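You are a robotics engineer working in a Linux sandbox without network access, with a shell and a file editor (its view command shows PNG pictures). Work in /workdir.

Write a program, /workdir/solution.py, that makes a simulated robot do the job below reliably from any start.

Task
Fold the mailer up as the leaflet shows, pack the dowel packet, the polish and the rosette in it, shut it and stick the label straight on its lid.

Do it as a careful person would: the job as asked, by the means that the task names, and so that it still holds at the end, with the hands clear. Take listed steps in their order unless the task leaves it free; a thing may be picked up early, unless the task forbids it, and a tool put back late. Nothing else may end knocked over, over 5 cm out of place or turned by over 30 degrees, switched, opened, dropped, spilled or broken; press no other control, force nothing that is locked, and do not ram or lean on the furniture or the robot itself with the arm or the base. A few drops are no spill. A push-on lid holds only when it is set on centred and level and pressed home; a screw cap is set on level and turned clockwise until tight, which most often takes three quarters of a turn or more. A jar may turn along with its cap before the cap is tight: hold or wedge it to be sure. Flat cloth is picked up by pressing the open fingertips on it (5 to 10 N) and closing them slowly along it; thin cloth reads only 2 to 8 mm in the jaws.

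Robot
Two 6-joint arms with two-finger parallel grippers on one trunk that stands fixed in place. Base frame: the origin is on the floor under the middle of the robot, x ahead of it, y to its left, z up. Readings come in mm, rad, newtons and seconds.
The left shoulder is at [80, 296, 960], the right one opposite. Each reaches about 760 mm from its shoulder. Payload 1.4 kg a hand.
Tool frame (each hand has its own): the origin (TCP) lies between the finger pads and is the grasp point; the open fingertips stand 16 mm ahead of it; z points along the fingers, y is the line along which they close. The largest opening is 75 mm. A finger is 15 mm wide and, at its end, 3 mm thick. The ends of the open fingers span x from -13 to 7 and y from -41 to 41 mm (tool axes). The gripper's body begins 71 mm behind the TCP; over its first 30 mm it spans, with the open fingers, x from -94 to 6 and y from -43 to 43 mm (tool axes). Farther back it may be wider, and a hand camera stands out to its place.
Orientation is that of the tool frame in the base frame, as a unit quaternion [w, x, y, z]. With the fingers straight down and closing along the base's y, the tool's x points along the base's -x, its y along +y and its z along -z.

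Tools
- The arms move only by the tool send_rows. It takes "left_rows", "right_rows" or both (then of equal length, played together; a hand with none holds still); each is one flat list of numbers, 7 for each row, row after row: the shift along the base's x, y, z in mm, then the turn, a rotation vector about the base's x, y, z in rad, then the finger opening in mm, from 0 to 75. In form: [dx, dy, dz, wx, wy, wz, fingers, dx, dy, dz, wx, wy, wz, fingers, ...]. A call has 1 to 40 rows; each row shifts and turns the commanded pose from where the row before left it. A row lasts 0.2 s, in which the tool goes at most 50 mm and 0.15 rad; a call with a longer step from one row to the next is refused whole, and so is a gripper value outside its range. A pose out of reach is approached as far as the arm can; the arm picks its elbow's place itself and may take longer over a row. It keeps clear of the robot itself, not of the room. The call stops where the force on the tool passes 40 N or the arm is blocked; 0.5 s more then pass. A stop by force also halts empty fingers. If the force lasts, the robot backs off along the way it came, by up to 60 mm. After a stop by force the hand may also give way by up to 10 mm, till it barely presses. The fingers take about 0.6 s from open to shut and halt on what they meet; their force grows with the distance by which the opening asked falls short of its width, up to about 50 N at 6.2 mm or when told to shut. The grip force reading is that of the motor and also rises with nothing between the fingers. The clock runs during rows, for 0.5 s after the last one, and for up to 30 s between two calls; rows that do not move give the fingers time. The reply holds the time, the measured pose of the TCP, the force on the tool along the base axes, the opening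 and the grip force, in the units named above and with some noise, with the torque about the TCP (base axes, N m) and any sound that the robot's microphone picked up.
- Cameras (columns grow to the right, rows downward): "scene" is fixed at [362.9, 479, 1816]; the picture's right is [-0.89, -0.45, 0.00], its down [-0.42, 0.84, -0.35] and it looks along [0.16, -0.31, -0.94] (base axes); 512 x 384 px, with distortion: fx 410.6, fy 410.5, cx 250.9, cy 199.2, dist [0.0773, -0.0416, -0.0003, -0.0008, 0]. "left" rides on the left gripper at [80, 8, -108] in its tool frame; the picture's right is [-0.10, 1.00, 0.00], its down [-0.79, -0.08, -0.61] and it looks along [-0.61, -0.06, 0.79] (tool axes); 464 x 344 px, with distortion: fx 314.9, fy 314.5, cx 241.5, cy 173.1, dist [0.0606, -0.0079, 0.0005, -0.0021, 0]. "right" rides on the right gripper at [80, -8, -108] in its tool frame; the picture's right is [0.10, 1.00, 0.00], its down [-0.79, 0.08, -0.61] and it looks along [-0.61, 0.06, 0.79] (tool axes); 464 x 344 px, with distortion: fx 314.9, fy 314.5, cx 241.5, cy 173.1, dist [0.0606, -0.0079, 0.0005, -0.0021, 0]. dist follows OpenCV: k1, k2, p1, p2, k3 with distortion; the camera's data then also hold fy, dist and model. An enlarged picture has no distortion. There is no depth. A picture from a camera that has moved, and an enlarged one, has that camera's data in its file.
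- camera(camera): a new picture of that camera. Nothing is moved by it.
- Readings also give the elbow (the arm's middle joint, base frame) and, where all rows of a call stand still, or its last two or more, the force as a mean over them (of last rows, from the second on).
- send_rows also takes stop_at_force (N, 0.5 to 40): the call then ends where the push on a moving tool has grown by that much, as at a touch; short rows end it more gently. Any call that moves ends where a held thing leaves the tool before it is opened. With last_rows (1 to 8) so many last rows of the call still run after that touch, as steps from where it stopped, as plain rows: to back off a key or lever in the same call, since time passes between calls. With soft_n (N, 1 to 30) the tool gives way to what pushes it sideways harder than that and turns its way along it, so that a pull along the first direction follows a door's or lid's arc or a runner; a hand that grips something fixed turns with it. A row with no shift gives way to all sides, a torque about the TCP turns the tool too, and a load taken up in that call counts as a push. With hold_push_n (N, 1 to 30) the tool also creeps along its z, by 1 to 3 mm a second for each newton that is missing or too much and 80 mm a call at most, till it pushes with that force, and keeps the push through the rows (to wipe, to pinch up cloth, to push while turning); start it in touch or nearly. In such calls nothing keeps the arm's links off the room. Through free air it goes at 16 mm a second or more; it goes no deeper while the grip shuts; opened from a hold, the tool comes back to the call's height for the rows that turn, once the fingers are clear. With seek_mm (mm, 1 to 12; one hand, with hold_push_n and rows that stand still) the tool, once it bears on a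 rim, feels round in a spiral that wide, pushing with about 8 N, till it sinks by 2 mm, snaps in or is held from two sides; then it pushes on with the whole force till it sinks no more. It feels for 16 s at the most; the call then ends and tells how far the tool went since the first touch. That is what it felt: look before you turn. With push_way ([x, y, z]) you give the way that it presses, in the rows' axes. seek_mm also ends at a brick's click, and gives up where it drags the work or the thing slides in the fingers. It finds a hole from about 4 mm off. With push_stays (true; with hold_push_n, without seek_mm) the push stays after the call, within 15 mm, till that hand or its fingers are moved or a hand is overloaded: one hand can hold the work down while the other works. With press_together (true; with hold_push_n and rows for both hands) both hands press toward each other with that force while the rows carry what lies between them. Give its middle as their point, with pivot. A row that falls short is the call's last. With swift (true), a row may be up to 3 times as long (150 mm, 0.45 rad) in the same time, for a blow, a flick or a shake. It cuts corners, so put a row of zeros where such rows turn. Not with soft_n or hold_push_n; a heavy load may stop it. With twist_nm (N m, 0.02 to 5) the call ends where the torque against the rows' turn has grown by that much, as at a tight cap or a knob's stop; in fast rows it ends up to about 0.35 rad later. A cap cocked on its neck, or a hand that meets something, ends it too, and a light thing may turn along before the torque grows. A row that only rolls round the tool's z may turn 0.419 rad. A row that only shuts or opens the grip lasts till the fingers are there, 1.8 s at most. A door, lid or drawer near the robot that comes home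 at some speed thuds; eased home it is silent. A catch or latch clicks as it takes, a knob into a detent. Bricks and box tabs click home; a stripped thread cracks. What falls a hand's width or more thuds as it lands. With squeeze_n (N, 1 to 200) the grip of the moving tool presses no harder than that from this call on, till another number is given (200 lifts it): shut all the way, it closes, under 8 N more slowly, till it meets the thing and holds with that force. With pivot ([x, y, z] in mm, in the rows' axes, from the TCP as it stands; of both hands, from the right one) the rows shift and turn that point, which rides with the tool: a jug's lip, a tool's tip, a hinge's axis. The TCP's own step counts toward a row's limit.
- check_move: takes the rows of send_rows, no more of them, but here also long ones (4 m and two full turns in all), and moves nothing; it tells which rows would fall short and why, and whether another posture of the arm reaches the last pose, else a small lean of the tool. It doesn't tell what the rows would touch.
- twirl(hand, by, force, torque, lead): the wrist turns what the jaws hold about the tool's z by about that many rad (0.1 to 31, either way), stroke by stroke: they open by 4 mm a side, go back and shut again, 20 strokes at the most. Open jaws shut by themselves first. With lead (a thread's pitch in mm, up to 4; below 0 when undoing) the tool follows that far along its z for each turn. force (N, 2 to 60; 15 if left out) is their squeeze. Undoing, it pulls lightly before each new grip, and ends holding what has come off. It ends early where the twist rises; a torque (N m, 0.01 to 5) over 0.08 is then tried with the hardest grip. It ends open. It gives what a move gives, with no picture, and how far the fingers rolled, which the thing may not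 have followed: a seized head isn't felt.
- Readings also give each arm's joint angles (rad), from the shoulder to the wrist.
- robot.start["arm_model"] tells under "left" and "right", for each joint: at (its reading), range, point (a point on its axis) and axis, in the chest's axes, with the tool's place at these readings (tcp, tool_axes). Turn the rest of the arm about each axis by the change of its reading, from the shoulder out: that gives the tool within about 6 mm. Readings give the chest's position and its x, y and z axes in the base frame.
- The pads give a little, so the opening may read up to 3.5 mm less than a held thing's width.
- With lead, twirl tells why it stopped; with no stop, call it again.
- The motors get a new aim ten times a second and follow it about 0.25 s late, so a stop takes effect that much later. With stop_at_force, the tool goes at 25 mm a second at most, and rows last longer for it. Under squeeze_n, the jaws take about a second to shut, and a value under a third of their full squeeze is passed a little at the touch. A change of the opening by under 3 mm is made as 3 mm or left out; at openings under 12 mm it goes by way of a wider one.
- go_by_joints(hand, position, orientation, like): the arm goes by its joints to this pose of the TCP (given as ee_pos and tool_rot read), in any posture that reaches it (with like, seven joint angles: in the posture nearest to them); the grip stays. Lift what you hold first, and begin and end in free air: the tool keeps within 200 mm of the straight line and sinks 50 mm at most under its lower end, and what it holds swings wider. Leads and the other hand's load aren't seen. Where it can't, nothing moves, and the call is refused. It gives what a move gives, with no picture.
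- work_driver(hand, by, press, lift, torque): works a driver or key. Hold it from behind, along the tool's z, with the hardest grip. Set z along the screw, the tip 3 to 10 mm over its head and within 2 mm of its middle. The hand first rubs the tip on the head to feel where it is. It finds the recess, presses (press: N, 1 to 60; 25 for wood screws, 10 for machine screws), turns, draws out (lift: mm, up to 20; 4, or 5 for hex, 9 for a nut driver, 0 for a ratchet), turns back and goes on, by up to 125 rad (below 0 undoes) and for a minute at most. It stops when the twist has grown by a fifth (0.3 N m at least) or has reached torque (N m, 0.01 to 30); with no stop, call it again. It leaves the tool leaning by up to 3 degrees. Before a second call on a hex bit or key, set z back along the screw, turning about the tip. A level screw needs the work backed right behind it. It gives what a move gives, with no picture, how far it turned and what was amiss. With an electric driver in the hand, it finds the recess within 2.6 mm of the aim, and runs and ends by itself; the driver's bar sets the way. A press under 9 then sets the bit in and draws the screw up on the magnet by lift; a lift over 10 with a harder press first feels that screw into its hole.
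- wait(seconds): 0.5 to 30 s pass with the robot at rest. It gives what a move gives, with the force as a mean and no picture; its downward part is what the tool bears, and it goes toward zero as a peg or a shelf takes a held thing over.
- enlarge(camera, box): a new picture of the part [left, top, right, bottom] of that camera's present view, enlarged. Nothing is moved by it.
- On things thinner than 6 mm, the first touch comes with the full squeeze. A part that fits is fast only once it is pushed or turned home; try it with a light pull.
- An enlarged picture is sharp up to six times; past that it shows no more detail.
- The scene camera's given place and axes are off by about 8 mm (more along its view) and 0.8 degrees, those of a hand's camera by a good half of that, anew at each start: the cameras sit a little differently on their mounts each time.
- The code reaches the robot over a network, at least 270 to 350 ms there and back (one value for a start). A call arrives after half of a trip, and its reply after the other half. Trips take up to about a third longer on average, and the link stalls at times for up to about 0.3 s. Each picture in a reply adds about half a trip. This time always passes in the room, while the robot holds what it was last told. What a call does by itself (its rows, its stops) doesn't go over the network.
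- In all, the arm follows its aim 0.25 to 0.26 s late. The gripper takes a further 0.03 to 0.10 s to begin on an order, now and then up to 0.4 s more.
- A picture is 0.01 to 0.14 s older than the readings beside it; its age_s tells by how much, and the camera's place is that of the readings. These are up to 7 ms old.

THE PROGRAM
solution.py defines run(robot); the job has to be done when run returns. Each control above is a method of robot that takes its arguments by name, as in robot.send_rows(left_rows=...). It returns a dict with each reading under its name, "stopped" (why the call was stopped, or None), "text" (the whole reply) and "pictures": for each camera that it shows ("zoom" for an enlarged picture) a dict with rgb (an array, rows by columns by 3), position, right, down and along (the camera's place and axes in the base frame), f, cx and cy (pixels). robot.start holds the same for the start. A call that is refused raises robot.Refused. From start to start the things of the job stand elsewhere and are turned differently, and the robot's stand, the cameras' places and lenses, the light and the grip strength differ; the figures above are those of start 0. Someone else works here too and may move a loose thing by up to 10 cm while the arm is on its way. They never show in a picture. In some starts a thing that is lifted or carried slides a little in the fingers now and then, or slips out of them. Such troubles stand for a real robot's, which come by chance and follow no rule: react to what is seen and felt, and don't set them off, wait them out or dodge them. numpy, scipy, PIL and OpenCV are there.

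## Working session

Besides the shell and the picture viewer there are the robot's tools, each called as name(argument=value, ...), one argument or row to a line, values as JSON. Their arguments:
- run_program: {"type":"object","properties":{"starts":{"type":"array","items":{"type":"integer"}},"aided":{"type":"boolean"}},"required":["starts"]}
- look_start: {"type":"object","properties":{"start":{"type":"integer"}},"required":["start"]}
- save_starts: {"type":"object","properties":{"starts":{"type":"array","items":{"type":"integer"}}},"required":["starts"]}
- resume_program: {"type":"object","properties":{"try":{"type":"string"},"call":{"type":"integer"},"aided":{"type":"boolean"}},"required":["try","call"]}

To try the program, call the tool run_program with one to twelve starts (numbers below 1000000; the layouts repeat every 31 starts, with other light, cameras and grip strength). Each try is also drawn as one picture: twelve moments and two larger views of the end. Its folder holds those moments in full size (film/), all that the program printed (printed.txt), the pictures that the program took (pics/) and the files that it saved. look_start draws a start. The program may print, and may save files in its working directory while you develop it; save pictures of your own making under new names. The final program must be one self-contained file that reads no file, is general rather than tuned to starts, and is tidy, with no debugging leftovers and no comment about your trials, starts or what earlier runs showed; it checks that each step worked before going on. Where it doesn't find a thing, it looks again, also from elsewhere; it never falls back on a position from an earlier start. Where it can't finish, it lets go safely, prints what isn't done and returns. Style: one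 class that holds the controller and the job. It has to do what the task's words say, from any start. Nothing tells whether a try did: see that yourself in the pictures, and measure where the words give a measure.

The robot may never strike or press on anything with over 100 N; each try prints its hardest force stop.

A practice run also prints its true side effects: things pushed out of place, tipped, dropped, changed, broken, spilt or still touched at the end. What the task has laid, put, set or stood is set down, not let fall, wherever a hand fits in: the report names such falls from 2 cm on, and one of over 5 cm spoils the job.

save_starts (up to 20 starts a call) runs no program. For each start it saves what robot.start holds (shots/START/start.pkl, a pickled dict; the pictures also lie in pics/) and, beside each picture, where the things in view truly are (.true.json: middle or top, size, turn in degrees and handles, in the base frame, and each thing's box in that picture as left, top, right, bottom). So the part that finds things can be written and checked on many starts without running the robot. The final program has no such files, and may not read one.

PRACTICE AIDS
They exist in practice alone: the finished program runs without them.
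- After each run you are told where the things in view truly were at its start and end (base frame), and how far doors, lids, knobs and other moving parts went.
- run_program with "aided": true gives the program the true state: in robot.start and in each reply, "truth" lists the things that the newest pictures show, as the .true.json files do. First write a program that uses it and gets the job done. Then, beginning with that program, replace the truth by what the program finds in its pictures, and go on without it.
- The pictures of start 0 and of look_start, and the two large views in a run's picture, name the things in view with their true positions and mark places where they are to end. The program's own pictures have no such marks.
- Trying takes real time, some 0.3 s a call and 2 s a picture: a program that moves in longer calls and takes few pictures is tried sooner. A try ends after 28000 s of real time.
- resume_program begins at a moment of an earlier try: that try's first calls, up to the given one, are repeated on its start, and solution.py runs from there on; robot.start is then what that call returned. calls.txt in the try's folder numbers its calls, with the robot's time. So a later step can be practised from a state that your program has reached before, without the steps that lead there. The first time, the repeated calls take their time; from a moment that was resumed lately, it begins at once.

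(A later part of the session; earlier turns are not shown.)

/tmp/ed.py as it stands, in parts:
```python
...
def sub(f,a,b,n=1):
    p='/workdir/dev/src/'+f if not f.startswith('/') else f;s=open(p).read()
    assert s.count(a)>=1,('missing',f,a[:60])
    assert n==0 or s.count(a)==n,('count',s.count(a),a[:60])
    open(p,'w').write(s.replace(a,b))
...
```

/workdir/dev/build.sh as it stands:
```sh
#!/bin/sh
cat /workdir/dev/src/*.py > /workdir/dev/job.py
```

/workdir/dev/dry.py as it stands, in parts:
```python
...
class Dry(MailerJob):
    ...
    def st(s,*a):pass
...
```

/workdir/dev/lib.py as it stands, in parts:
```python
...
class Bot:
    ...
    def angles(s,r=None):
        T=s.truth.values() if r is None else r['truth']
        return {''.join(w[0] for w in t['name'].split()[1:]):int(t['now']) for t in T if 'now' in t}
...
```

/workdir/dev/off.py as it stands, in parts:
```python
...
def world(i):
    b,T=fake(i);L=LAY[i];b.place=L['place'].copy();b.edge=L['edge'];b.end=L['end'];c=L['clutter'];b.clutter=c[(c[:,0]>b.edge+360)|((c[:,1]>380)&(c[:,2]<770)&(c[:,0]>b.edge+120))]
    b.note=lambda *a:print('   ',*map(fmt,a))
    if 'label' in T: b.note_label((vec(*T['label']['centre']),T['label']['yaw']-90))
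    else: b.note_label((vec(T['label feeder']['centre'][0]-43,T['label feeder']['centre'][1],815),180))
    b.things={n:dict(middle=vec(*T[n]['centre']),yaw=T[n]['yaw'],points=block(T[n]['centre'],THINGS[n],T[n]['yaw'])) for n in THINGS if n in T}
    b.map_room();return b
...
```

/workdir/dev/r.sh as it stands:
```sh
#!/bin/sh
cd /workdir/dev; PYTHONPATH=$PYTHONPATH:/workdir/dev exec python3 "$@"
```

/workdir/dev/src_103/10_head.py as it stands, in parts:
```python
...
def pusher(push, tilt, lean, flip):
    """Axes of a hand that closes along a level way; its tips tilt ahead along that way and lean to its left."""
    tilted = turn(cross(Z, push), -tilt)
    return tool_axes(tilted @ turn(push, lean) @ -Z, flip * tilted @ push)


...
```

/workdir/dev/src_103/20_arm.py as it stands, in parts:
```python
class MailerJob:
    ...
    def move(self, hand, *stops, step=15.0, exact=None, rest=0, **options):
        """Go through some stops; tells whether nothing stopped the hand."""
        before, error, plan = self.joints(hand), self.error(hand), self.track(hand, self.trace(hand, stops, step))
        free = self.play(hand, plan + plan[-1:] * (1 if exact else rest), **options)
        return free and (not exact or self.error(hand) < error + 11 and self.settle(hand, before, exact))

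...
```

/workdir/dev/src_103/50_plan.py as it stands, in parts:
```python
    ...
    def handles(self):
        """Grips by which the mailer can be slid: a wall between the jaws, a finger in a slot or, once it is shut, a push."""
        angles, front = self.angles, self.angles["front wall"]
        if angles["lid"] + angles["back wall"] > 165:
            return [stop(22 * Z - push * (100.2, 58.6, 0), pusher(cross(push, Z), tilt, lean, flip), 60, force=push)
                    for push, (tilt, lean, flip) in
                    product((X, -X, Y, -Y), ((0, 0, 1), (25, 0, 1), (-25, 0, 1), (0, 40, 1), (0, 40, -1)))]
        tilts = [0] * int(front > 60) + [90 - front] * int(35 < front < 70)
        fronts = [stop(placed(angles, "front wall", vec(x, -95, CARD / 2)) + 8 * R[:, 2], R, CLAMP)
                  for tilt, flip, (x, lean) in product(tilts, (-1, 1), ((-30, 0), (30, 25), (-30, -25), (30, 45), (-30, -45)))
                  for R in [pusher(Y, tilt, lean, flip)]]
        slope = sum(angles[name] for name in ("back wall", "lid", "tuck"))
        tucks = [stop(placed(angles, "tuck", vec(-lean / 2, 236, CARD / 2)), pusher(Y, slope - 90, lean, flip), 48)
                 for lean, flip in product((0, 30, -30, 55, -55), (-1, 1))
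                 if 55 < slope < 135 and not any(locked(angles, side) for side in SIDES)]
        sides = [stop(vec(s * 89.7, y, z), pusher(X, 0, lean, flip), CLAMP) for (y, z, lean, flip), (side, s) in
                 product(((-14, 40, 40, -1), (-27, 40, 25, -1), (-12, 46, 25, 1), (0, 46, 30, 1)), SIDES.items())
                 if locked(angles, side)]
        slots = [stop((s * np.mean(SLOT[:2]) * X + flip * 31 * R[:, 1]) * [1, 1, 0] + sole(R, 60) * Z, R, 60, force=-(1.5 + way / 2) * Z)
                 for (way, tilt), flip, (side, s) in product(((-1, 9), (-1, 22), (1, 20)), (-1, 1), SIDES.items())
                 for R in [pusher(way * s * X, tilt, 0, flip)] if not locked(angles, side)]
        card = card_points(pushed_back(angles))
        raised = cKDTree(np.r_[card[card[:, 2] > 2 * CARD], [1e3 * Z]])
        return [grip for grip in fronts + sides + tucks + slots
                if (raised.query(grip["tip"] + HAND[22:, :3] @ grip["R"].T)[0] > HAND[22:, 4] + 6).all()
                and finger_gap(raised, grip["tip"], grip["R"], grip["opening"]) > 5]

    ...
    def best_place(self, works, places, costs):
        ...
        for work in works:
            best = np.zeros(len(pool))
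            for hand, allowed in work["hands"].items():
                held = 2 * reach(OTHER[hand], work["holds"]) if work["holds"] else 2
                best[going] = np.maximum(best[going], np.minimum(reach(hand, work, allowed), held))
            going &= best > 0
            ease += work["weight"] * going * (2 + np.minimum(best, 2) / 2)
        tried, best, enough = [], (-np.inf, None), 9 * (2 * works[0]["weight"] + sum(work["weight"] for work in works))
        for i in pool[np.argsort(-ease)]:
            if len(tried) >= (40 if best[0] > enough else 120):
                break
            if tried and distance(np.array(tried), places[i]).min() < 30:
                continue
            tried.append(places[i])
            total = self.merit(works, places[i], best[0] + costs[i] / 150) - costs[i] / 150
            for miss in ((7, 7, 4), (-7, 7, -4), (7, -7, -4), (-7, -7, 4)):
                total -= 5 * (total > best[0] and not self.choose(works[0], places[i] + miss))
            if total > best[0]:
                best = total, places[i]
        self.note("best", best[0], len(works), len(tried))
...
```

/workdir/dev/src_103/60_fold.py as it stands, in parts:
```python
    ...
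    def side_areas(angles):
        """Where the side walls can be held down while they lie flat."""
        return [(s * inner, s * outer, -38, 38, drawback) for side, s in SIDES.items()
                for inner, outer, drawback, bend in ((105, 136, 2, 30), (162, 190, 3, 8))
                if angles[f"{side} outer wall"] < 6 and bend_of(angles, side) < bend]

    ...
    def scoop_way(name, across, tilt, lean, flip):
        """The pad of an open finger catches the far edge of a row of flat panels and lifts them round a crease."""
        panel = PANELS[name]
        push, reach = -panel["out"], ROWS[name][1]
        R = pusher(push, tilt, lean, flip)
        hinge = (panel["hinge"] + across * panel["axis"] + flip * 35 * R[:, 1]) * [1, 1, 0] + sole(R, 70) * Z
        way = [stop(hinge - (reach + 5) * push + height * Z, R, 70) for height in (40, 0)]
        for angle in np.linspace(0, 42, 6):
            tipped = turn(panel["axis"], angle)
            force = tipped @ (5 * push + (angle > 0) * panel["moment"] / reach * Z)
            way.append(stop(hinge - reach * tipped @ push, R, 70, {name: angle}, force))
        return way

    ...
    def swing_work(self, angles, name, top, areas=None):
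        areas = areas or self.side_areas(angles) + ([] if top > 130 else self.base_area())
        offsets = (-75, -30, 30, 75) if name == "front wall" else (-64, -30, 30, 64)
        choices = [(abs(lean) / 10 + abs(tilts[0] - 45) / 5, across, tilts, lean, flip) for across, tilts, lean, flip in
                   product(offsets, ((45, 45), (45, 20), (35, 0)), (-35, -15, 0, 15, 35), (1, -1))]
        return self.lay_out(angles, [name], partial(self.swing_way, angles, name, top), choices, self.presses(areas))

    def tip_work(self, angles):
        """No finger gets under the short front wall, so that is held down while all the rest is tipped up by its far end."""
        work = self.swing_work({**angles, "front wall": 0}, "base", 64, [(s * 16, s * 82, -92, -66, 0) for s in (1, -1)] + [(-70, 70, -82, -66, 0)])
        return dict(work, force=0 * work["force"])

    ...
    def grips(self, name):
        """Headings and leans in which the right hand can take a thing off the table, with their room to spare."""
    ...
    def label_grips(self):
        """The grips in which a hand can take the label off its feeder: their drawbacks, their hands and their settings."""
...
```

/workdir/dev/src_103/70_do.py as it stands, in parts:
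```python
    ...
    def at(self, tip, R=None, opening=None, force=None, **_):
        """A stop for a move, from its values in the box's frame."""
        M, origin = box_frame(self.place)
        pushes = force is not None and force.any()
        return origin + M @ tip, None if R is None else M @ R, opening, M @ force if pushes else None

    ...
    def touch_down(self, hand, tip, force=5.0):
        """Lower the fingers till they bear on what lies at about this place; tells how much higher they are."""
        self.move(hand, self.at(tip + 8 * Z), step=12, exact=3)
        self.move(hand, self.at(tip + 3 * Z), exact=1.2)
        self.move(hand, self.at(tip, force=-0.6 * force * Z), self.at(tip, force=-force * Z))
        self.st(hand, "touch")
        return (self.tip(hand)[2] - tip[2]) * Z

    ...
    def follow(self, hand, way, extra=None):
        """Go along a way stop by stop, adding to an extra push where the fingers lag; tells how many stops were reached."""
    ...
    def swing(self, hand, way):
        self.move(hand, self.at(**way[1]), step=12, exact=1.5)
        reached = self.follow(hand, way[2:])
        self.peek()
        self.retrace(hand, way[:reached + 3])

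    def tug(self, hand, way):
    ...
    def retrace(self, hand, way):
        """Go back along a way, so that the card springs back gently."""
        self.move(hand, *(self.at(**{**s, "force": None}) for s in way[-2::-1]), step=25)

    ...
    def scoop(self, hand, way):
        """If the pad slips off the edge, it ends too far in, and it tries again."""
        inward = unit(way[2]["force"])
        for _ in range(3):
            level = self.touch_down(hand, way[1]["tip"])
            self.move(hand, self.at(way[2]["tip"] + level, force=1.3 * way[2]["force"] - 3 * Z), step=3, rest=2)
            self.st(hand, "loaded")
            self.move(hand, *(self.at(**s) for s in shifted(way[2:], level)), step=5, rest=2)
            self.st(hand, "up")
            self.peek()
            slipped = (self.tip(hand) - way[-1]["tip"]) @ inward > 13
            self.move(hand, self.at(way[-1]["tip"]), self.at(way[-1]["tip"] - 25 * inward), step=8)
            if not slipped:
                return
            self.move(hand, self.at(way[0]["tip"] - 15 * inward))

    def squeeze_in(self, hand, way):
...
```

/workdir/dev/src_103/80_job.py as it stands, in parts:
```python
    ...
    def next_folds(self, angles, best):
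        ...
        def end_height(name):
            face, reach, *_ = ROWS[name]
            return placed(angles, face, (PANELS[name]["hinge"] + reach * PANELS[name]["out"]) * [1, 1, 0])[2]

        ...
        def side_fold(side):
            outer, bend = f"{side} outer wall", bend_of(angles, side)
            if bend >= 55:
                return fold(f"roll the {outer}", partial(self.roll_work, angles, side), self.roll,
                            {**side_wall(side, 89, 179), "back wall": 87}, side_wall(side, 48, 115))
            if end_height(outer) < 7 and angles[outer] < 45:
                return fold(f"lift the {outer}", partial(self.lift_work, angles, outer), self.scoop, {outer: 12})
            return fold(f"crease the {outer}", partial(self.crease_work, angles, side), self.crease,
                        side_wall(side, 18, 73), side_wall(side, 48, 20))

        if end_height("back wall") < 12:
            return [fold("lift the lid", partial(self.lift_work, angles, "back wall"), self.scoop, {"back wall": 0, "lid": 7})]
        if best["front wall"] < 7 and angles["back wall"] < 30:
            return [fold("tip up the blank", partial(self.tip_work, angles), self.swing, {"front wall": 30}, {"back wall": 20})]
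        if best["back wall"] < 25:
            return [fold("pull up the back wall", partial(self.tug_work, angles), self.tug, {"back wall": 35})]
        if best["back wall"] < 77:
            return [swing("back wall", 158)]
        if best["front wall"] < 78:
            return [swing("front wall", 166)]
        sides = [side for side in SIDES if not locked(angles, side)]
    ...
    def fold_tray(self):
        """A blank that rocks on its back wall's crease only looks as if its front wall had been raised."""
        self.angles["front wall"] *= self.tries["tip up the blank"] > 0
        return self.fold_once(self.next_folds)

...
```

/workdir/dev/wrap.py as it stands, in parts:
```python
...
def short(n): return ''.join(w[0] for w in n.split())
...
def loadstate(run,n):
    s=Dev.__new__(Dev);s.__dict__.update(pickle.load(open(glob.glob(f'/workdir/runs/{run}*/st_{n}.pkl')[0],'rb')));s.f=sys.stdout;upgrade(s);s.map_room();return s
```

```bash
cd /workdir/dev; cat > /tmp/p1.py <<'E'
import sys; sys.path.insert(0,'/workdir/dev')
from ed import *
sub('60_fold.py','((105, 136, 2, 30), (162, 190, 3, 8))','((105, 129, 2, 30), (165, 190, 3, 8))',1)
sub('60_fold.py','for angle in np.linspace(0, 42, 6):','for angle in np.linspace(0, 42 if name == "back wall" else 49, 6):',1)
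sub('60_fold.py','''        work = self.swing_work({**angles, "front wall": 0}, "base", 64, [(s * 16, s * 82, -92, -66, 0) for s in (1, -1)] + [(-70, 70, -82, -66, 0)])
''','''        areas = [(-82, -16, -92, -66, 5), (16, 82, -92, -66, 5), (-82, 82, -82, -66, 0)]
        work = self.swing_work({**angles, "front wall": 0}, "base", 64, areas)
''',1)
sub('70_do.py','''        self.move(hand, self.at(**way[1]), step=12, exact=1.5)
        reached = self.follow(hand, way[2:-2])
        if reached < len(way) - 7:
            return self.retrace(hand, way[:reached + 3])
''','''        """The fingers may catch on the wall's end at first; they then lift it by that."""
        self.move(hand, self.at(**way[1]), step=12, exact=1.5)
        self.move(hand, *(self.at(**s) for s in way[2:5]), step=6)
        self.st(hand, "entered")
        reached = self.follow(hand, way[5:-2])
        if reached < len(way) - 10:
            return self.retrace(hand, way[:reached + 6])
''',1)
sub('70_do.py','''        for _ in range(3):
            level = self.touch_down(hand, way[1]["tip"])
            self.move(hand, self.at(way[2]["tip"] + level, force=1.3 * way[2]["force"] - 3 * Z), step=3, rest=2)
''','''        for press in (6, 8.5, 4):
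            level = self.touch_down(hand, way[1]["tip"])
            self.move(hand, self.at(way[2]["tip"] + level, force=1.3 * way[2]["force"] - press * Z), step=3, rest=2)
''',1)
sub('70_do.py','''            self.move(hand, self.at(way[0]["tip"] - 15 * inward))
''','''            self.move(hand, self.at(way[0]["tip"]))
''',1)
sub('80_job.py','''            if end_height(outer) < 7 and angles[outer] < 45:
''','''            gap = np.clip(15 - 2 * self.tries[f"lift the {outer}"] + 5 * self.tries[f"crease the {outer}"], 7, 19)
            if end_height(outer) < gap and angles[outer] < 45:
''',1)
sub('80_job.py','if best["front wall"] < 7 and angles["back wall"] < 30:','if best["front wall"] < max(16 - 2.5 * self.tries["tip up the blank"], 7) and angles["back wall"] < 30:',1)
sub('50_plan.py','''        for i in pool[np.argsort(-ease)]:
            if len(tried) >= (40 if best[0] > enough else 120):
                break
            if tried and''','''        ranked, unranked = iter(pool[np.argsort(-ease)]), iter(pool)
        while len(tried) < (40 if best[0] > enough else 160):
            i = next(unranked if len(tried) > 30 and len(tried) % 3 else ranked, None)
            if i is None:
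                break
            if tried and''',1)
sub('50_plan.py','''pusher(Y, slope - 90, lean, flip), 48)
                 for lean, flip in product((0, 30, -30, 55, -55), (-1, 1))''','''pusher(Y, slope - 90 + tilt, lean, flip), 48)
                 for tilt, lean, flip in product((0, 14, -14), (0, 30, -30, 55, -55), (-1, 1))''',1)
E
python3 /tmp/p1.py && sh build.sh; grep -n "MARK\|FAILURE" /workdir/runs/103_start70*/log.txt | tail -12 | cut -c1-200; grep -n "MARK\|FAILURE" /workdir/runs/103_start69*/log.txt | tail -12| cut -c1-200;  grep -n "MARK\|FAILURE" /workdir/runs/103_start66*/log.txt | tail -12| cut -c1-200; cat dry.py | head -80
```

```text
57:[121] MARK done t 383.5
60:[123] MARK pull up the back wall t 390.2
79:[150] MARK relocated t 499.7
102:[177] MARK done t 576.8
105:[179] MARK raise the back wall t 581.6
128:[223] MARK relocated t 759.9
131:[224] FAILURE there is no place at which the hands reach the mailer ['fold_tray', 'fold_once', 'relocate']
136:[226] FAILURE there is no place at which the hands reach the mailer ['fold_tray', 'fold_once', 'relocate']
141:[228] FAILURE there is no place at which the hands reach the mailer ['fold_tray', 'fold_once', 'relocate']
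146:[230] FAILURE there is no place at which the hands reach the mailer ['fold_tray', 'fold_once', 'relocate']
151:[232] FAILURE there is no place at which the hands reach the mailer ['fold_tray', 'fold_once', 'relocate']
156:[234] FAILURE there is no place at which the hands reach the mailer ['fold_tray', 'fold_once', 'relocate']
111:[197] FAILURE there is no place at which the hands reach the mailer ['fold_tray', 'fold_once', 'relocate']
130:[224] MARK relocated t 820.4
144:[247] MARK done t 886.6
148:[251] MARK raise the front wall t 902.4
165:[277] MARK done t 985.6
169:[282] MARK raise the front wall t 1002.8
183:[305] MARK done t 1077.7
187:[309] MARK raise the front wall t 1093.1
202:[333] MARK done t 1173.8
205:[335] MARK raise the front wall t 1179.4
221:[362] MARK done t 1255.1
224:[364] MARK raise the front wall t 1260.8
83:[180] MARK done t 593.4
86:[182] MARK pull up the back wall t 599.9
109:[213] MARK done t 684.7
112:[215] MARK raise the back wall t 691.6
130:[244] MARK relocated t 827.8
142:[263] MARK relocated t 931.5
163:[289] MARK done t 1002.8
169:[303] FAILURE the mailer cannot be made out ['fold_tray', 'fold_once', 'check', 'inspect']
176:[313] FAILURE the mailer has been moved ['fold_tray', 'fold_once', 'carry_out', 'refine', 'check_unmoved']
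182:[328] FAILURE the mailer cannot be made out ['check', 'inspect']
188:[342] FAILURE the mailer cannot be made out ['check', 'inspect']
194:[357] FAILURE the mailer cannot be made out ['check', 'inspect']
"""kinematic dry run"""
from off import *
class Dry(MailerJob):
    def __init__(s,b,quiet=True):
        s.__dict__.update(b.__dict__);s.__dict__.pop('note',0);s.quiet=quiet;s.rows=0;s.legs=0;s.w={h:0. for h in SIDES};s.lines=[]
    def note(s,*a):
        if not s.quiet: print('   ',*map(fmt,a),flush=True)
    say=note
    def mark(s,a=''):s.marked=a
    def st(s,*a):pass
    def watch(s):pass
    def closeup(s,*a):pass
    def peek(s,*a):pass
    def joints(s,h): return s.aim[h] if h in s.aim else super().joints(h)
    def links(s,h): return s.joints(h)
    def width(s,h): return 13.4 if 16<s.grip[h]<19 else max(s.grip[h],2.)
    def play(s,h,p,**k):
        s.grip[h]=p[-1][1];s.command[h]=p[-1][0];s.rows+=len(p)+5
        return True
    def learn_friction(s,*a):pass
    def look(s,*a):return dict(at=1e3*Z)
    def zoom(s,*a):pass
    def refine(s,*a):pass
    def spy(s,h):pass
    def find_slot(s,h,tip):
        s.move(h,s.at(tip));return True
    def locate(s,*a):return True
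    def look_round(s):pass
    def check_unmoved(s):pass
    def search(s,h,find,near):
        return MailerJob.search(s,h,lambda p:1,near) and s.label
    def find_things(s,p):return {k:{"match":1,**v} for k,v in s.things.items()}
    def find_label(s,*a):return None
    def held_label(s,*a):return ()
    def label_on_lid(s):s.check();return LABEL_SPOT,0
    def where(s,e): return [f.name for f in traceback.extract_tb(e.__traceback__)][1:]
    def wedged(s,h,p,f):return p,f["tuck"]
    def holding(s,*a):return s.grip['right']<1
    truth={}
    def check(s,*a):
        s.park(*SIDES);s.angles={**s.angles,**(a[0] if a else {})}
    def slide(s,*a): s.legs+=1;super().slide(*a)
    def carry_out(s,plan,action):
        s.lines.append(f"{plan['hand'][0]} {plan['score']:.0f}");super().carry_out(plan,action)
def dump(b,tag):
    if getattr(b,'tag',None) is not None:
        os.makedirs('/workdir/dev/drystates',exist_ok=True);pickle.dump({k:v for k,v in b.__dict__.items() if k not in('robot','f','room','note')},open(f'/workdir/dev/drystates/{b.tag}_{tag}.pkl','wb'))
def drystate(name,quiet=False):
    s=Dry.__new__(Dry);s.__dict__.update(pickle.load(open(f'/workdir/dev/drystates/{name}.pkl','rb')));s.map_room();s.quiet=quiet;s.tag=None;return s
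def whole(b,first=1,last=99):
    t=time.time()
    try:
        for name,step in list(b.steps().items())[first:last]:
            more=True
            while more:
                legs=b.legs;n=len(b.lines);b.marked=''
                more=step()
                if len(b.lines)>n: print(f'  {short(b.marked)}:{b.lines[-1]}',end='',flush=True)
                elif b.tries['slide']: print(f' @{b.legs-legs}{b.place.round().astype(int).tolist()}',end='',flush=True)
                if b.tries['slide']>3: raise Failure('slides')
            print(f' <{short(name)}>',end='',flush=True);dump(b,short(name))
    except Failure as e:
        print(' FAIL',e,traceback.format_exc() if not b.quiet else b.where(e),end='');dump(b,'fail')
    print(f'  | {b.rows*.2:.0f}s cpu {time.time()-t:.0f}')
if __name__=='__main__':
    for a in sys.argv[1:]:
        print(a,end=' ')
        if ':' in a: r,n=a.split(':');whole(Dry(loadstate(r,int(n)),quiet=False))
        else: b=Dry(world(int(a)));b.tag=a;whole(b)
```

```bash
cd /workdir/dev; ls /workdir/runs/103_start69*/st_* | tr '\n' ' ' | sed 's/[^ ]*st_//g'; echo; cat > /tmp/t1.py <<'E'
from dry import *
for r,n in (('103_start70',223),('103_start70',179)):
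    b=Dry(loadstate(r,n),quiet=False);print(r,n,b.place,{short(k):round(v) for k,v in b.angles.items() if abs(v)>.5},len(b.handles()))
    t=time.time()
    try:
        for k in range(3):
            b.fold_tray();print(b.marked,b.place,time.time()-t)
    except Failure as e: print('FAIL',e)
E
./r.sh /tmp/t1.py 2>&1 | cut -c1-200; sed -n 106,135p /workdir/runs/103_start70*/log.txt | cut -c1-200
```

```text
109.pkl 113.pkl 134.pkl 139.pkl 165.pkl 167.pkl 194.pkl 196.pkl 224.pkl 247.pkl 251.pkl 277.pkl 282.pkl 305.pkl 309.pkl 333.pkl 335.pkl 362.pkl 364.pkl 54.pkl 80.pkl 
103_start70 223 [456.88132628 154.61649109 -85.10570279] {'fw': 19, 'bw': 75, 'l': 10} 24
    fold raise the front wall None
    best 74.9 6 112
    target [456.9, 19.6, 252.4] 80.6 ('left', 8, [457.0, 50.0, -100.0], [15.0, 78.0, 183.0])
    target [456.9, 19.6, 252.4] 80.6 ('right', 3, [457.0, 20.0, -108.0], [-28.0, 78.0, 183.0])
relocated [ 456.87740872   19.62156104 -107.60570279] 80.44275212287903
    fold raise the front wall -2.4
    plan right (1.5, 75, (45, 45), 15, -1) -2.4 [-127.0, 29.0, 7.9] [0.6, 0.3, -0.7] [-0.7, 0.7, -0.3] 0.0 20.9
raise the front wall [ 456.87740872   19.62156104 -107.60570279] 83.64528036117554
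    fold turn in the left back ear -0.3
    plan left (2.3666666666666667, 42, (15, 35), 180) -0.3 [174.0, 2.4, 3.2] [-0.0, -0.0, -1.0] [-0.3, 0.9, -0.0] 36.0 22.0
turn in the left back ear [ 456.87740872   19.62156104 -107.60570279] 87.76182866096497
103_start70 179 [ 456.64990461  142.00105801 -235.6451937 ] {'fw': 19, 'bw': 83, 'l': 10} 24
    fold raise the front wall None
    best 31.7 6 160
    target [501.6, 142.0, -48.1] 39.4 ('left', 11, [457.0, 142.0, -311.0], [0.0, 53.0, 185.0])
    target [501.6, 142.0, -48.1] 39.4 ('left', 14, [502.0, 142.0, -408.0], [15.0, 53.0, 185.0])
relocated [ 501.64972297  141.99934262 -408.1451937 ] 82.08493208885193
    fold raise the front wall 6.3
    plan right (0.0, 75, (45, 45), 0, 1) 6.3 [-127.1, 2.2, 7.6] [0.5, -0.5, -0.8] [-0.7, -0.7, -0.0] 0.0 22.0
raise the front wall [ 501.64972297  141.99934262 -408.1451937 ] 84.78253412246704
    fold turn in the left back ear None
    fold turn in the left front ear -1.4
    plan left (1.8666666666666667, 42, (0, 0), 225) -1.4 [-11.7, 34.8, 8.1] [-0.0, 0.7, -0.7] [-1.0, -0.0, 0.0] 62.0 10.1
turn in the left front ear [ 501.64972297  141.99934262 -408.1451937 ] 90.72982120513916
[179] fold raise the front wall None
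[180] best 62.6 6 120
[180] target [471.6, 157.0, -93.1] 75.4 ('left', 17, [367.0, 157.0, -116.0], [-15.0, 53.0, 185.0])
[182] refine left [0.5, -0.9, -1.1] 93.1 99
[188] slid l tipM [-12.5, 48.7, 183.2] err [2.5, -3.8, -2.1] rerr 0.9 F [1.9, -1.6, 1.2] g 2.0
[189] slid l tipM [-13.9, 48.5, 182.6] err [1.1, -4.1, -2.7] rerr 1.3 F [1.7, -2.1, 0.1] g 2.0
[190] slid l tipM [-16.6, 49.7, 184.9] err [-1.6, -2.9, -0.5] rerr 1.1 F [-1.6, 1.5, 0.4] g 2.0
[191] slid l tipM [-14.8, 51.9, 184.9] err [0.2, -0.6, -0.5] rerr 0.3 F [0.7, 0.5, 0.8] g 2.0
[192] slid l tipM [-14.1, 53.1, 184.9] err [0.9, 0.5, -0.4] rerr 0.3 F [0.6, 0.6, -0.4] g 2.0
[196] match 1 89.0 452.4 []
[196] seen [360.2, 155.7, -115.5] fw=19 bw=80 l=10 | true fw=17 low=0 (([376.0, 165.0, 743.0], -115.0), ([372.0, 167.0, 741.0], -115.0)) 0.5
[196] target [471.6, 157.0, -93.1] 75.4 ('left', 3, [375.0, 156.0, -101.0], [0.0, 61.0, 185.0])
[198] refine left [2.1, 1.0, 1.5] 108.6 137
[204] slid l tipM [1.2, 58.0, 184.2] err [1.3, -2.9, -0.9] rerr 0.7 F [-0.5, -3.2, 0.8] g 2.3
[208] match 1 82.4 456.7 []
[208] seen [365.9, 157.0, -100.6] fw=20 bw=78 l=10 | true fw=17 low=0 lbe=0 (([382.0, 167.0, 743.0], -101.0), ([378.0, 168.0, 741.0], -101.0)) 0.9
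[208] target [471.6, 157.0, -93.1] 75.4 ('left', 8, [471.0, 157.0, -86.0], [28.0, 67.0, 185.0])
[211] refine left [0.2, 0.1, 1.5] 21.8 35
[217] slid l tipM [27.7, 65.3, 181.8] err [0.2, -2.0, -2.8] rerr 0.9 F [0.6, -2.4, -0.6] g 2.0
[218] slid l tipM [28.3, 63.7, 181.4] err [0.8, -3.6, -3.3] rerr 1.4 F [1.0, -4.0, -0.2] g 2.0
[223] match 1 83.1 485.2 []
[223] seen [456.9, 154.6, -85.1] fw=19 bw=75 l=10 | true  (([474.0, 166.0, 743.0], -85.0), ([470.0, 166.0, 741.0], -85.0)) 0.9
[223] MARK relocated t 759.9
[223] fold raise the front wall None
[224] best -inf 6 1
[224] FAILURE there is no place at which the hands reach the mailer ['fold_tray', 'fold_once', 'relocate']
[225] match 1 82.4 476.9 []
[225] seen [457.0, 154.5, -85.1] fw=19 bw=75 l=10 | true  (([474.0, 166.0, 743.0], -85.0), ([470.0, 166.0, 741.0], -85.0)) 0.9
[225] fold raise the front wall None
[226] best -inf 6 1
```

```bash
cd /workdir/dev; cat src/45_inspect.py | sed -n 1,125p
```

```text
    # ---------------------------------------------------------------- inspecting the folds

    def likeness(self, pics, fit):
        """How well a fit explains the pictures' edges and their card-coloured parts."""
        total, frames = (fit["hit"] - 0.5).sum(), panel_frames(fit["angles"])
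        for pic, (eye, R) in zip(pics, fit["cameras"]):
            if "card" not in pic:
                uv = np.argwhere(pic["hidden"][::7, ::7] == 0)[:, ::-1] * 7.0
                _, red, yellow = self.tints(pic)
                card = np.clip(np.minimum(red / 0.08, yellow / 0.12), 0, 1)
                pic["card"] = rays(uv, pic) @ pic["R"], sample(card, uv) - 0.5
            total += 0.6 * pic["card"][1][cast(eye, pic["card"][0] @ R.T, frames)[0] >= 0].sum()
        return total

    @staticmethod
    def surprises(before, after, names):
        """The creases that have turned far although they are not among those worked on."""
        return [name for name in NAMES[1:] if name not in names and "top" not in name and abs(after[name] - before[name]) > 22]

    def match(self, pics, starts, names):
        """The fit that explains the pictures best; where a panel fits badly, its crease is tried at other angles."""
        def attempt(start, reaches, shift):
            angles, caught = dict(start["angles"]), []
            for side in SIDES:
                angles.update(side_wall(side, angles[f"{side} outer wall"], bend_of(angles, side)))
                if locked(angles, side) or side in self.latched:
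                    angles.update(side_wall(side, 89, 178), **dict.fromkeys(row_and_ears(side), 89))
                    caught += [*row_and_ears(side), f"{side} inner wall"]
            if len(caught) == 8:
                angles.update({"front wall": 89.5, "back wall": 89.5})
                caught += ["front wall", "back wall"]
                if angles["lid"] > 30 and min(self.best[wing] for wing in LID_FLAPS[1:]) > 78:
                    angles.update(dict.fromkeys(LID_FLAPS[1:], 89))
                    caught += LID_FLAPS[1:]
                if angles["lid"] > 70:
                    angles.update(lid=min(angles["lid"], 91), tuck=180 - min(angles["lid"], 91))
                    caught.append("tuck")
            hinges = {name: 5 if name in names else 2.5 for name in creases if name not in caught and (
                name in names or max(abs(angles[n]) for n in (name, name.replace("inner wall", "wall top"))) > 3)}
            fit = self.fit_edges(pics, reaches, shift, hinges, {**start, "angles": angles})
            jumps = self.surprises(starts[-1]["angles"], fit["angles"], names)
            return {**fit, "score": self.likeness(pics, fit) - (3 if len(pics) == 1 else 15) * len(jumps)}

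        creases = [name for name in NAMES[1:] if not name.endswith("top")]
        best = max((attempt(start, (16, 10, 6, 3, 2), (6, 2)) for start in starts), key=lambda fit: fit["score"])
        for name in [name for name in creases if name.split()[0] not in self.latched or "wing" in name] * 2:
            own, carried = best["hit"][best["panel"] == NAMES.index(name)], best["hit"][RIDES[name][best["panel"]]]
            share = 0.9 if name in names and name in LID_FLAPS else 0.6
            if all(hits.sum() >= share * len(hits) - 1 for hits in (own, carried)) and (len(own) > 5 or name not in names):
                continue
            lever = ((RIM[RIDES[name][OWNER]] - PANELS[name]["hinge"]) @ PANELS[name]["out"]).max()
            angles = np.arange(-12 * name.endswith("ear"), 116, np.clip(1100 / lever, 7, 16))
            if name.endswith("inner wall"):
                angles = np.arange(0, 181, 15) - best["angles"][name.replace("inner wall", "wall top")]
            fits = [attempt({**best, "angles": {**best["angles"], name: a}}, (9, 3), (1, 0.3)) for a in angles]
            fit = attempt(max(fits, key=lambda fit: fit["score"]), (9, 5, 3, 2), (3, 1))
            # From some sides a flat flap looks just like one that is slightly raised.
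            raised = fit["angles"][name] + fit["angles"].get(name.replace("inner wall", "wall top"), 0) * ("inner" in name)
            untouched = name not in names and (RIDES[name].sum() == 1 or "outer" in name) and 4 < raised < 35
            if fit["score"] > best["score"] + 3 and not untouched:
                best = fit
        return attempt(best, (3, 2), (3, 1))

    def viewpoints(self, names):
        """Hands and postures from which these flaps show their angles well, the best first."""
        M, origin = box_frame(self.place)
        frames, groups = panel_frames(self.angles), {True: [], False: []}
        for name, (R, t) in frames.items():
            rim = PANELS[name]["rim"][::3] @ R.T + t
            groups[bool(set(PANELS[name]["chain"]) & set(names))].append(np.c_[rim, np.tile(R[:, 2], (len(rim), 1))])
        anchor = np.concatenate(groups[False])
        flaps, found = np.concatenate(groups[True] or [anchor]), []
        liking = (0, 1, 1, 0.3) if names else (0, 0.5, 0.9, 1)
        for hand in sorted(SIDES.keys() - self.carried):
            q, eyes, Rs = self.views(hand, origin + M @ flaps[:, :3].mean(0), 40, (250, 430), 2000)
            eyes, Rs = (eyes - origin) @ M, M.T @ Rs
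            sights = flaps[:, :3] - eyes[:, None]
            facing = np.abs(dot(unit(sights), flaps[:, 3:]))
            worth = self.in_view(hand, flaps[:, :3], eyes, Rs) * np.interp(facing, (0.2, 0.4, 0.75, 1), liking)
            worth *= np.interp(np.linalg.norm(sights, axis=-1), (250, 500), (1, 0.4))
            worth *= (0.3 + np.minimum(self.in_view(hand, anchor[:, :3], eyes, Rs).mean(1), 0.7))[:, None]
            for i in np.argsort(-worth.mean(1))[:25]:
                clear = cast(eyes[i], sights[i], frames)[1] > 0.96
                found.append(((worth[i] * clear).mean() - 0.03 * np.abs(q[i] - self.aim[hand]).max(), hand, q[i]))
        return [view[1:] for view in sorted(found, key=lambda view: -view[0])]

    def spot(self, starts):
        """The mailer's picture from above, and its place: where it is thought to be, else turned a little, else anyhow."""
        def glance(place):
            pics = [self.zoom(box_frame(place)[1] + 30 * Z, 560)]
            walls = {name: 4 for name in ("front wall", "back wall", "lid") if self.angles[name] > 3}
            fits = (self.fit_edges(pics, (16, 10, 6, 3, 2), (8, 3), walls, {**start, "place": place}) for start in starts)
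            return max((fit["hit"] for fit in fits), key=np.sum), pics, place

        best = glance(self.place)
        for yaws, odds in ((np.arange(-48, 49, 4), 1), (np.arange(52, 310, 4), 1.25)):
            if best[0].mean() < 0.6:
                found = self.find_blank(self.zoom(box_frame(self.place)[1], 900), self.place[2] + yaws)
                if found is not None and (seen := glance(found))[0].sum() > odds * best[0].sum():
                    best = seen
        return best[1:]

    def inspect(self, *outcomes):
        """Find the mailer's place and folds, from above and if need be with a hand's camera; outcomes are guesses."""
        names, tried = list({name for outcome in outcomes for name in outcome if not name.endswith("top")}), []
        starts = [dict(place=self.place, angles={**self.angles, **outcome}) for outcome in (*outcomes, {})]
        self.park(*SIDES)
        pics, found = self.spot(starts)
        starts += [{**start, "place": found} for start in starts if found is not self.place]
        while True:
            fit = self.match(pics, starts, names)
            doubtful = [name for name in names if fit["spread"].get(name, 0) > 2 + 3 * ("inner" in name)
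                        or (fit["angles"][name] < 25 and "inner" not in name or name in LID_FLAPS) and not tried
                        or fit["hit"][RIDES[name][fit["panel"]]].sum() < 0.5 * RIDES[name][fit["panel"]].sum()]
            doubtful += [] if tried else self.surprises(starts[-1]["angles"], fit["angles"], names)
            self.note("match", len(pics), fit["hit"].mean() * 100, fit["score"], doubtful)
            if fit["hit"].mean() > 0.5:
                self.place, self.angles = fit["place"], above_table(fit["angles"])
                if not doubtful or len(tried) == 2:
                    return
            if len(tried) == 4 or not self.look_over(doubtful, tried):
                if fit["hit"].mean() > 0.5:
                    return
                raise Failure("the mailer cannot be made out")
```

```bash
cd /workdir/dev; cat > /tmp/t2.py <<'E'
from dry import *
for r,n in (('103_start69',196),):
    b=Dry(loadstate(r,n),quiet=False);print(r,n,b.place,{short(k):round(v) for k,v in b.angles.items() if abs(v)>.5},len(b.handles()))
    t=time.time()
    try:
        for k in range(2):
            b.fold_tray();print(b.marked,b.place,time.time()-t)
    except Failure as e: print('FAIL',e)
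b=Dry(loadstate('103_start69',80),quiet=False)
b.fold_tray()
E
./r.sh /tmp/t2.py 2>&1 | cut -c1-200; sed -n 143,200p /workdir/runs/103_start66*/log.txt | cut -c1-200 | grep -v "extra"; ls /workdir/runs/103_start66*/p0{28,29,30}* | tr '\n' ' ' | sed 's/[^ ]*\///g'
```

```text
103_start69 196 [ 339.8209168   255.16165004 -167.53623424] {'fw': 11, 'bw': 90, 'l': 3, 'lbe': -12, 'rbe': -11} 24
    fold raise the front wall None
    best 28.0 6 160
    target [489.8, 300.2, -17.5] 40.6 ('left', 14, [385.0, 255.0, -70.0], [0.0, 45.0, 186.0])
    target [489.8, 300.2, -17.5] 40.6 ('left', 8, [490.0, 300.0, -18.0], [15.0, 45.0, 186.0])
relocated [489.82591669 300.16712461 -17.53623424] 50.27242922782898
    fold raise the front wall 7.0
    plan right (0.0, 75, (45, 45), 0, -1) 7.0 [-127.4, -0.9, 7.4] [0.5, -0.4, -0.8] [-0.5, -0.9, 0.0] 0.0 22.0
raise the front wall [489.82591669 300.16712461 -17.53623424] 52.39912223815918
    fold lift the lid 12.8
    plan right (1.5, 27, 5, -12, 1) 12.8 [4.0, -4.4, 3.0] [-0.0, -0.0, -1.0] [0.1, -1.0, 0.0] 62.0 19.5
[263] fold raise the front wall -3.8
[263] plan left (5.5, 75, (35, 0), 35, -1) -3.8 [-134.9, -0.5, 4.9] [0.6, -0.4, -0.7] [0.6, -0.2, 0.7] 0.0 19.5
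[266] refine right [0.8, 0.3, -0.1] 107.8 132
[268] hold r tipM [-140.9, 5.2, -3.5] err [-6.0, 5.7, -8.3] rerr 1.9 F [0.6, -0.6, 19.8] g 0.0
[270] refine left [2.0, -0.2, -2.0] 64.2 85
[286] peek fw=140 lfe=-7 bw=76 lwt=0 liw=0 l=17 lbe=0 t=1 | in ([326.0, 150.0, 743.0], 114.0)
[289] MARK done t 1002.8
[295] match 1 56.3 189.5 ['back wall']
[297] match 2 51.1 479.0 ['front wall']
[299] match 3 44.1 131.6 ['front wall']
[301] match 4 36.9 -252.9 ['front wall']
[303] match 5 32.1 -679.5 ['front wall']
[303] FAILURE the mailer cannot be made out ['fold_tray', 'fold_once', 'check', 'inspect']
[309] match 1 58.1 198.5 []
[309] seen [415.3, -200.3, 80.0] fw=106 bw=26 l=16 rfe=3 lbe=2 lwt=74 rwt=43 liw=15 riw=2 | true fw=80 lfe=-1 low=0 lwt=0 liw=1 l=16 lbe=0 t=0 (([397.0, -201.0, 777.0], 80.0), ([401.0, -202.0, 779.0],
[309] fold turn in the left back ear 1.2
[309] plan right (3.5, 70, (15, 35), 45) 1.2 [69.4, 10.8, 6.1] [-0.4, -0.0, -0.9] [0.0, -1.0, 0.0] 36.0 15.0
[312] refine left [0.6, -1.0, 0.3] 8.0 122
[313] unmoved? 8.1 156 [3.0, 0.8, -0.0]
[313] FAILURE the mailer has been moved ['fold_tray', 'fold_once', 'carry_out', 'refine', 'check_unmoved']
[320] match 1 38.8 111.7 []
[322] match 2 33.5 397.2 []
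[324] match 3 23.4 598.7 []
[326] match 4 24.8 475.1 []
[328] match 5 26.2 832.0 []
[328] FAILURE the mailer cannot be made out ['check', 'inspect']
[334] match 1 39.2 114.2 []
[336] match 2 28.6 402.0 []
[338] match 3 27.7 762.4 []
[340] match 4 21.6 403.1 []
[342] match 5 25.9 651.2 []
[342] FAILURE the mailer cannot be made out ['check', 'inspect']
[348] match 1 30.5 78.4 []
[350] match 2 32.8 455.0 []
[352] match 3 26.8 713.3 []
[354] match 4 28.0 982.4 []
[357] match 5 28.9 1265.7 []
[357] FAILURE the mailer cannot be made out ['check', 'inspect']
[357] Traceback (most recent call last):
  File "/workdir/dev/wrap.py", line 88, in go_on
    s.persist(step);s.mark('STEP '+name)
    ~~~~~~~~~^^^^^^
  File "/workdir/dev/job.py", line 2817, in persist
    raise failure
p0286s.pic p0286s.png p0291s.pic p0291s.png p0292s.pic p0292s.png p0293s.pic p0293s.png p0294s.pic p0294s.png p0295s.pic p0295s.png p0297r.pic p0297r.png p0299r.pic p0299r.png p0301r.pic p0301r.png p0303r.pic p0303r.png p0305s.pic p0305s.png p0306s.pic p0306s.png p0307s.pic p0307s.png p0308s.pic p0308s.png p0309s.pic p0309s.png 
```

```bash
cd /workdir/dev; ls drystates | tr '\n' ' ' | cut -c1-900; echo; cat > /tmp/t3.py <<'E'
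from dry import *
for i in range(31):
    try: b=Dry(world(i))
    except Exception as e: print(i,'err',e);continue
    o=[]
    for n in THINGS:
        g,sp=b.grips(n);o.append(f"{n[0]}:{len(g)}/{sp.max() if len(sp) else 0:.0f} {b.things[n]['middle'][:2].round().astype(int).tolist()}")
    lg=b.label_grips()
    print(i,round(b.edge),' '.join(o),'label',b.label[0][:2].round().astype(int).tolist(),round(b.label[1]),Counter(h for _,h,_ in lg))
E
./r.sh /tmp/t3.py 2>&1 | cut -c1-200
```

```text
10_fail.pkl 12_fail.pkl 12_futt.pkl 12_liotl.pkl 12_pio.pkl 12_ptdp.pkl 12_ptp.pkl 12_ptr.pkl 12_stm.pkl 12_ttl.pkl 16_fail.pkl 16_futt.pkl 16_ptdp.pkl 16_ptp.pkl 17_fail.pkl 17_futt.pkl 17_ptdp.pkl 17_ptp.pkl 17_ptr.pkl 17_stm.pkl 18_futt.pkl 18_liotl.pkl 18_pio.pkl 18_ptdp.pkl 18_ptp.pkl 18_ptr.pkl 18_stm.pkl 18_ttl.pkl 19_fail.pkl 19_futt.pkl 19_liotl.pkl 19_pio.pkl 19_ptdp.pkl 19_ptp.pkl 19_ptr.pkl 19_stm.pkl 19_ttl.pkl 20_futt.pkl 20_liotl.pkl 20_pio.pkl 20_ptdp.pkl 20_ptp.pkl 20_ptr.pkl 20_stm.pkl 20_ttl.pkl 21_futt.pkl 21_liotl.pkl 21_pio.pkl 21_ptdp.pkl 21_ptp.pkl 21_ptr.pkl 21_stm.pkl 21_ttl.pkl 22_futt.pkl 22_liotl.pkl 22_pio.pkl 22_ptdp.pkl 22_ptp.pkl 22_ptr.pkl 22_stm.pkl 22_ttl.pkl 23_fail.pkl 24_futt.pkl 24_liotl.pkl 24_pio.pkl 24_ptdp.pkl 24_ptp.pkl 24_ptr.pkl 24_stm.pkl 24_ttl.pkl 25_futt.pkl 25_liotl.pkl 25_pio.pkl 25_ptdp.pkl 25_ptp.pkl 25_ptr.pkl 25_stm.pkl 25_ttl.pkl 

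0 351 d:18/10 [528, -150] p:132/10 [403, -51] r:130/10 [433, -177] label [571, 46] -210 Counter({'left': 70, 'right': 10})
1 240 d:22/10 [489, -181] p:61/10 [289, 29] r:95/10 [411, 48] label [530, -8] -160 Counter({'right': 68, 'left': 22})
2 296 d:17/10 [486, -127] p:61/10 [577, -267] r:113/10 [497, -211] label [596, -130] -165 Counter({'right': 70, 'left': 8})
3 247 d:23/10 [416, -77] p:73/10 [312, -64] r:115/10 [365, -210] label [520, 20] -205 Counter({'left': 69, 'right': 18})
4 251 d:15/10 [423, -262] p:75/10 [312, -166] r:21/10 [521, -19] label [533, -146] -162 Counter({'right': 60, 'left': 8})
5 234 d:16/10 [448, -356] p:110/10 [374, -182] r:48/10 [472, -220] label [546, -169] -174 Counter({'right': 62, 'left': 13})
6 346 d:5/10 [600, -232] p:55/10 [555, -124] r:121/10 [458, -257] label [646, -66] -166 Counter({'right': 68, 'left': 13})
7 292 d:16/10 [465, -73] p:97/10 [536, -162] r:16/10 [645, -182] label [571, 14] -213 Counter({'left': 70, 'right': 12})
8 298 d:16/10 [451, -295] p:51/10 [580, -364] r:129/10 [368, -238] label [565, -171] -176 Counter({'right': 62, 'left': 13})
9 349 d:24/10 [436, -54] p:121/10 [465, -309] r:16/10 [579, -40] label [675, -72] -210 Counter({'left': 34, 'right': 15})
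10 190 d:18/10 [433, -173] p:23/10 [339, -17] r:87/10 [326, -126] label [412, 25] -183 Counter({'left': 26, 'right': 18})
11 185 d:20/10 [456, -343] p:34/10 [267, -242] r:44/10 [278, -345] label [375, -181] -188 Counter({'right': 12, 'left': 3})
12 280 d:16/10 [520, -202] p:109/10 [445, -51] r:115/10 [403, -236] label [590, -43] -156 Counter({'right': 70, 'left': 13})
13 349 d:24/10 [433, -241] p:43/10 [593, -209] r:107/10 [488, -105] label [689, 54] -182 Counter({'left': 50, 'right': 24})
14 345 d:17/10 [465, -183] p:96/10 [407, 65] r:6/10 [558, 75] label [643, 60] -157 Counter({'right': 50, 'left': 22})
15 299 d:16/10 [508, -231] p:118/10 [417, -259] r:117/10 [415, 15] label [596, -12] -188 Counter({'left': 54, 'right': 34})
16 196 d:10/10 [304, -257] p:63/10 [306, -358] r:0/0 [253, -99] label [340, -133] -152 Counter({'right': 5})
17 399 d:19/10 [459, -54] p:77/10 [529, -101] r:1/5 [648, -33] label [745, -17] -148 Counter({'right': 18, 'left': 2})
18 291 d:2/10 [656, -238] p:125/10 [384, -311] r:76/10 [382, -111] label [477, -132] -167 Counter({'right': 50, 'left': 12})
19 295 d:17/10 [496, -379] p:119/10 [410, -307] r:53/10 [542, -204] label [528, -49] -218 Counter({'left': 70, 'right': 16})
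20 244 d:22/10 [427, -198] p:87/10 [323, -365] r:110/10 [418, -281] label [587, -159] -149 Counter({'right': 65})
21 344 d:19/10 [525, -164] p:127/10 [439, -222] r:109/10 [471, -72] label [624, -73] -171 Counter({'right': 66, 'left': 19})
22 301 d:25/10 [417, -260] p:127/10 [374, -143] r:2/10 [642, -25] label [562, -177] -189 Counter({'right': 55, 'left': 27})
23 242 d:16/10 [478, -183] p:93/10 [430, -56] r:98/10 [337, -178] label [542, -36] -196 Counter({'left': 61, 'right': 30})
24 394 d:7/10 [597, -274] p:129/10 [470, -72] r:24/10 [588, -77] label [727, -40] -165 Counter({'right': 33, 'left': 7})
25 262 d:15/10 [350, -192] p:111/10 [409, -105] r:122/10 [372, -21] label [558, 12] -212 Counter({'left': 70, 'right': 13})
26 294 d:9/10 [472, -109] p:126/10 [390, -149] r:126/10 [388, -258] label [576, -131] -150 Counter({'right': 67, 'left': 3})
27 240 d:15/10 [474, -159] p:67/10 [300, 80] r:115/10 [367, -98] label [497, 44] -154 Counter({'right': 67, 'left': 22})
28 292 d:17/10 [395, -216] p:110/10 [432, -56] r:21/10 [511, 61] label [633, 67] -153 Counter({'right': 56, 'left': 20})
29 243 d:16/10 [345, -182] p:107/10 [383, -37] r:107/10 [463, -198] label [503, -4] -196 Counter({'left': 61, 'right': 26})
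30 297 d:16/10 [432, -64] p:116/10 [417, -188] r:74/10 [528, -118] label [577, 14] -179 Counter({'left': 46, 'right': 44})
```

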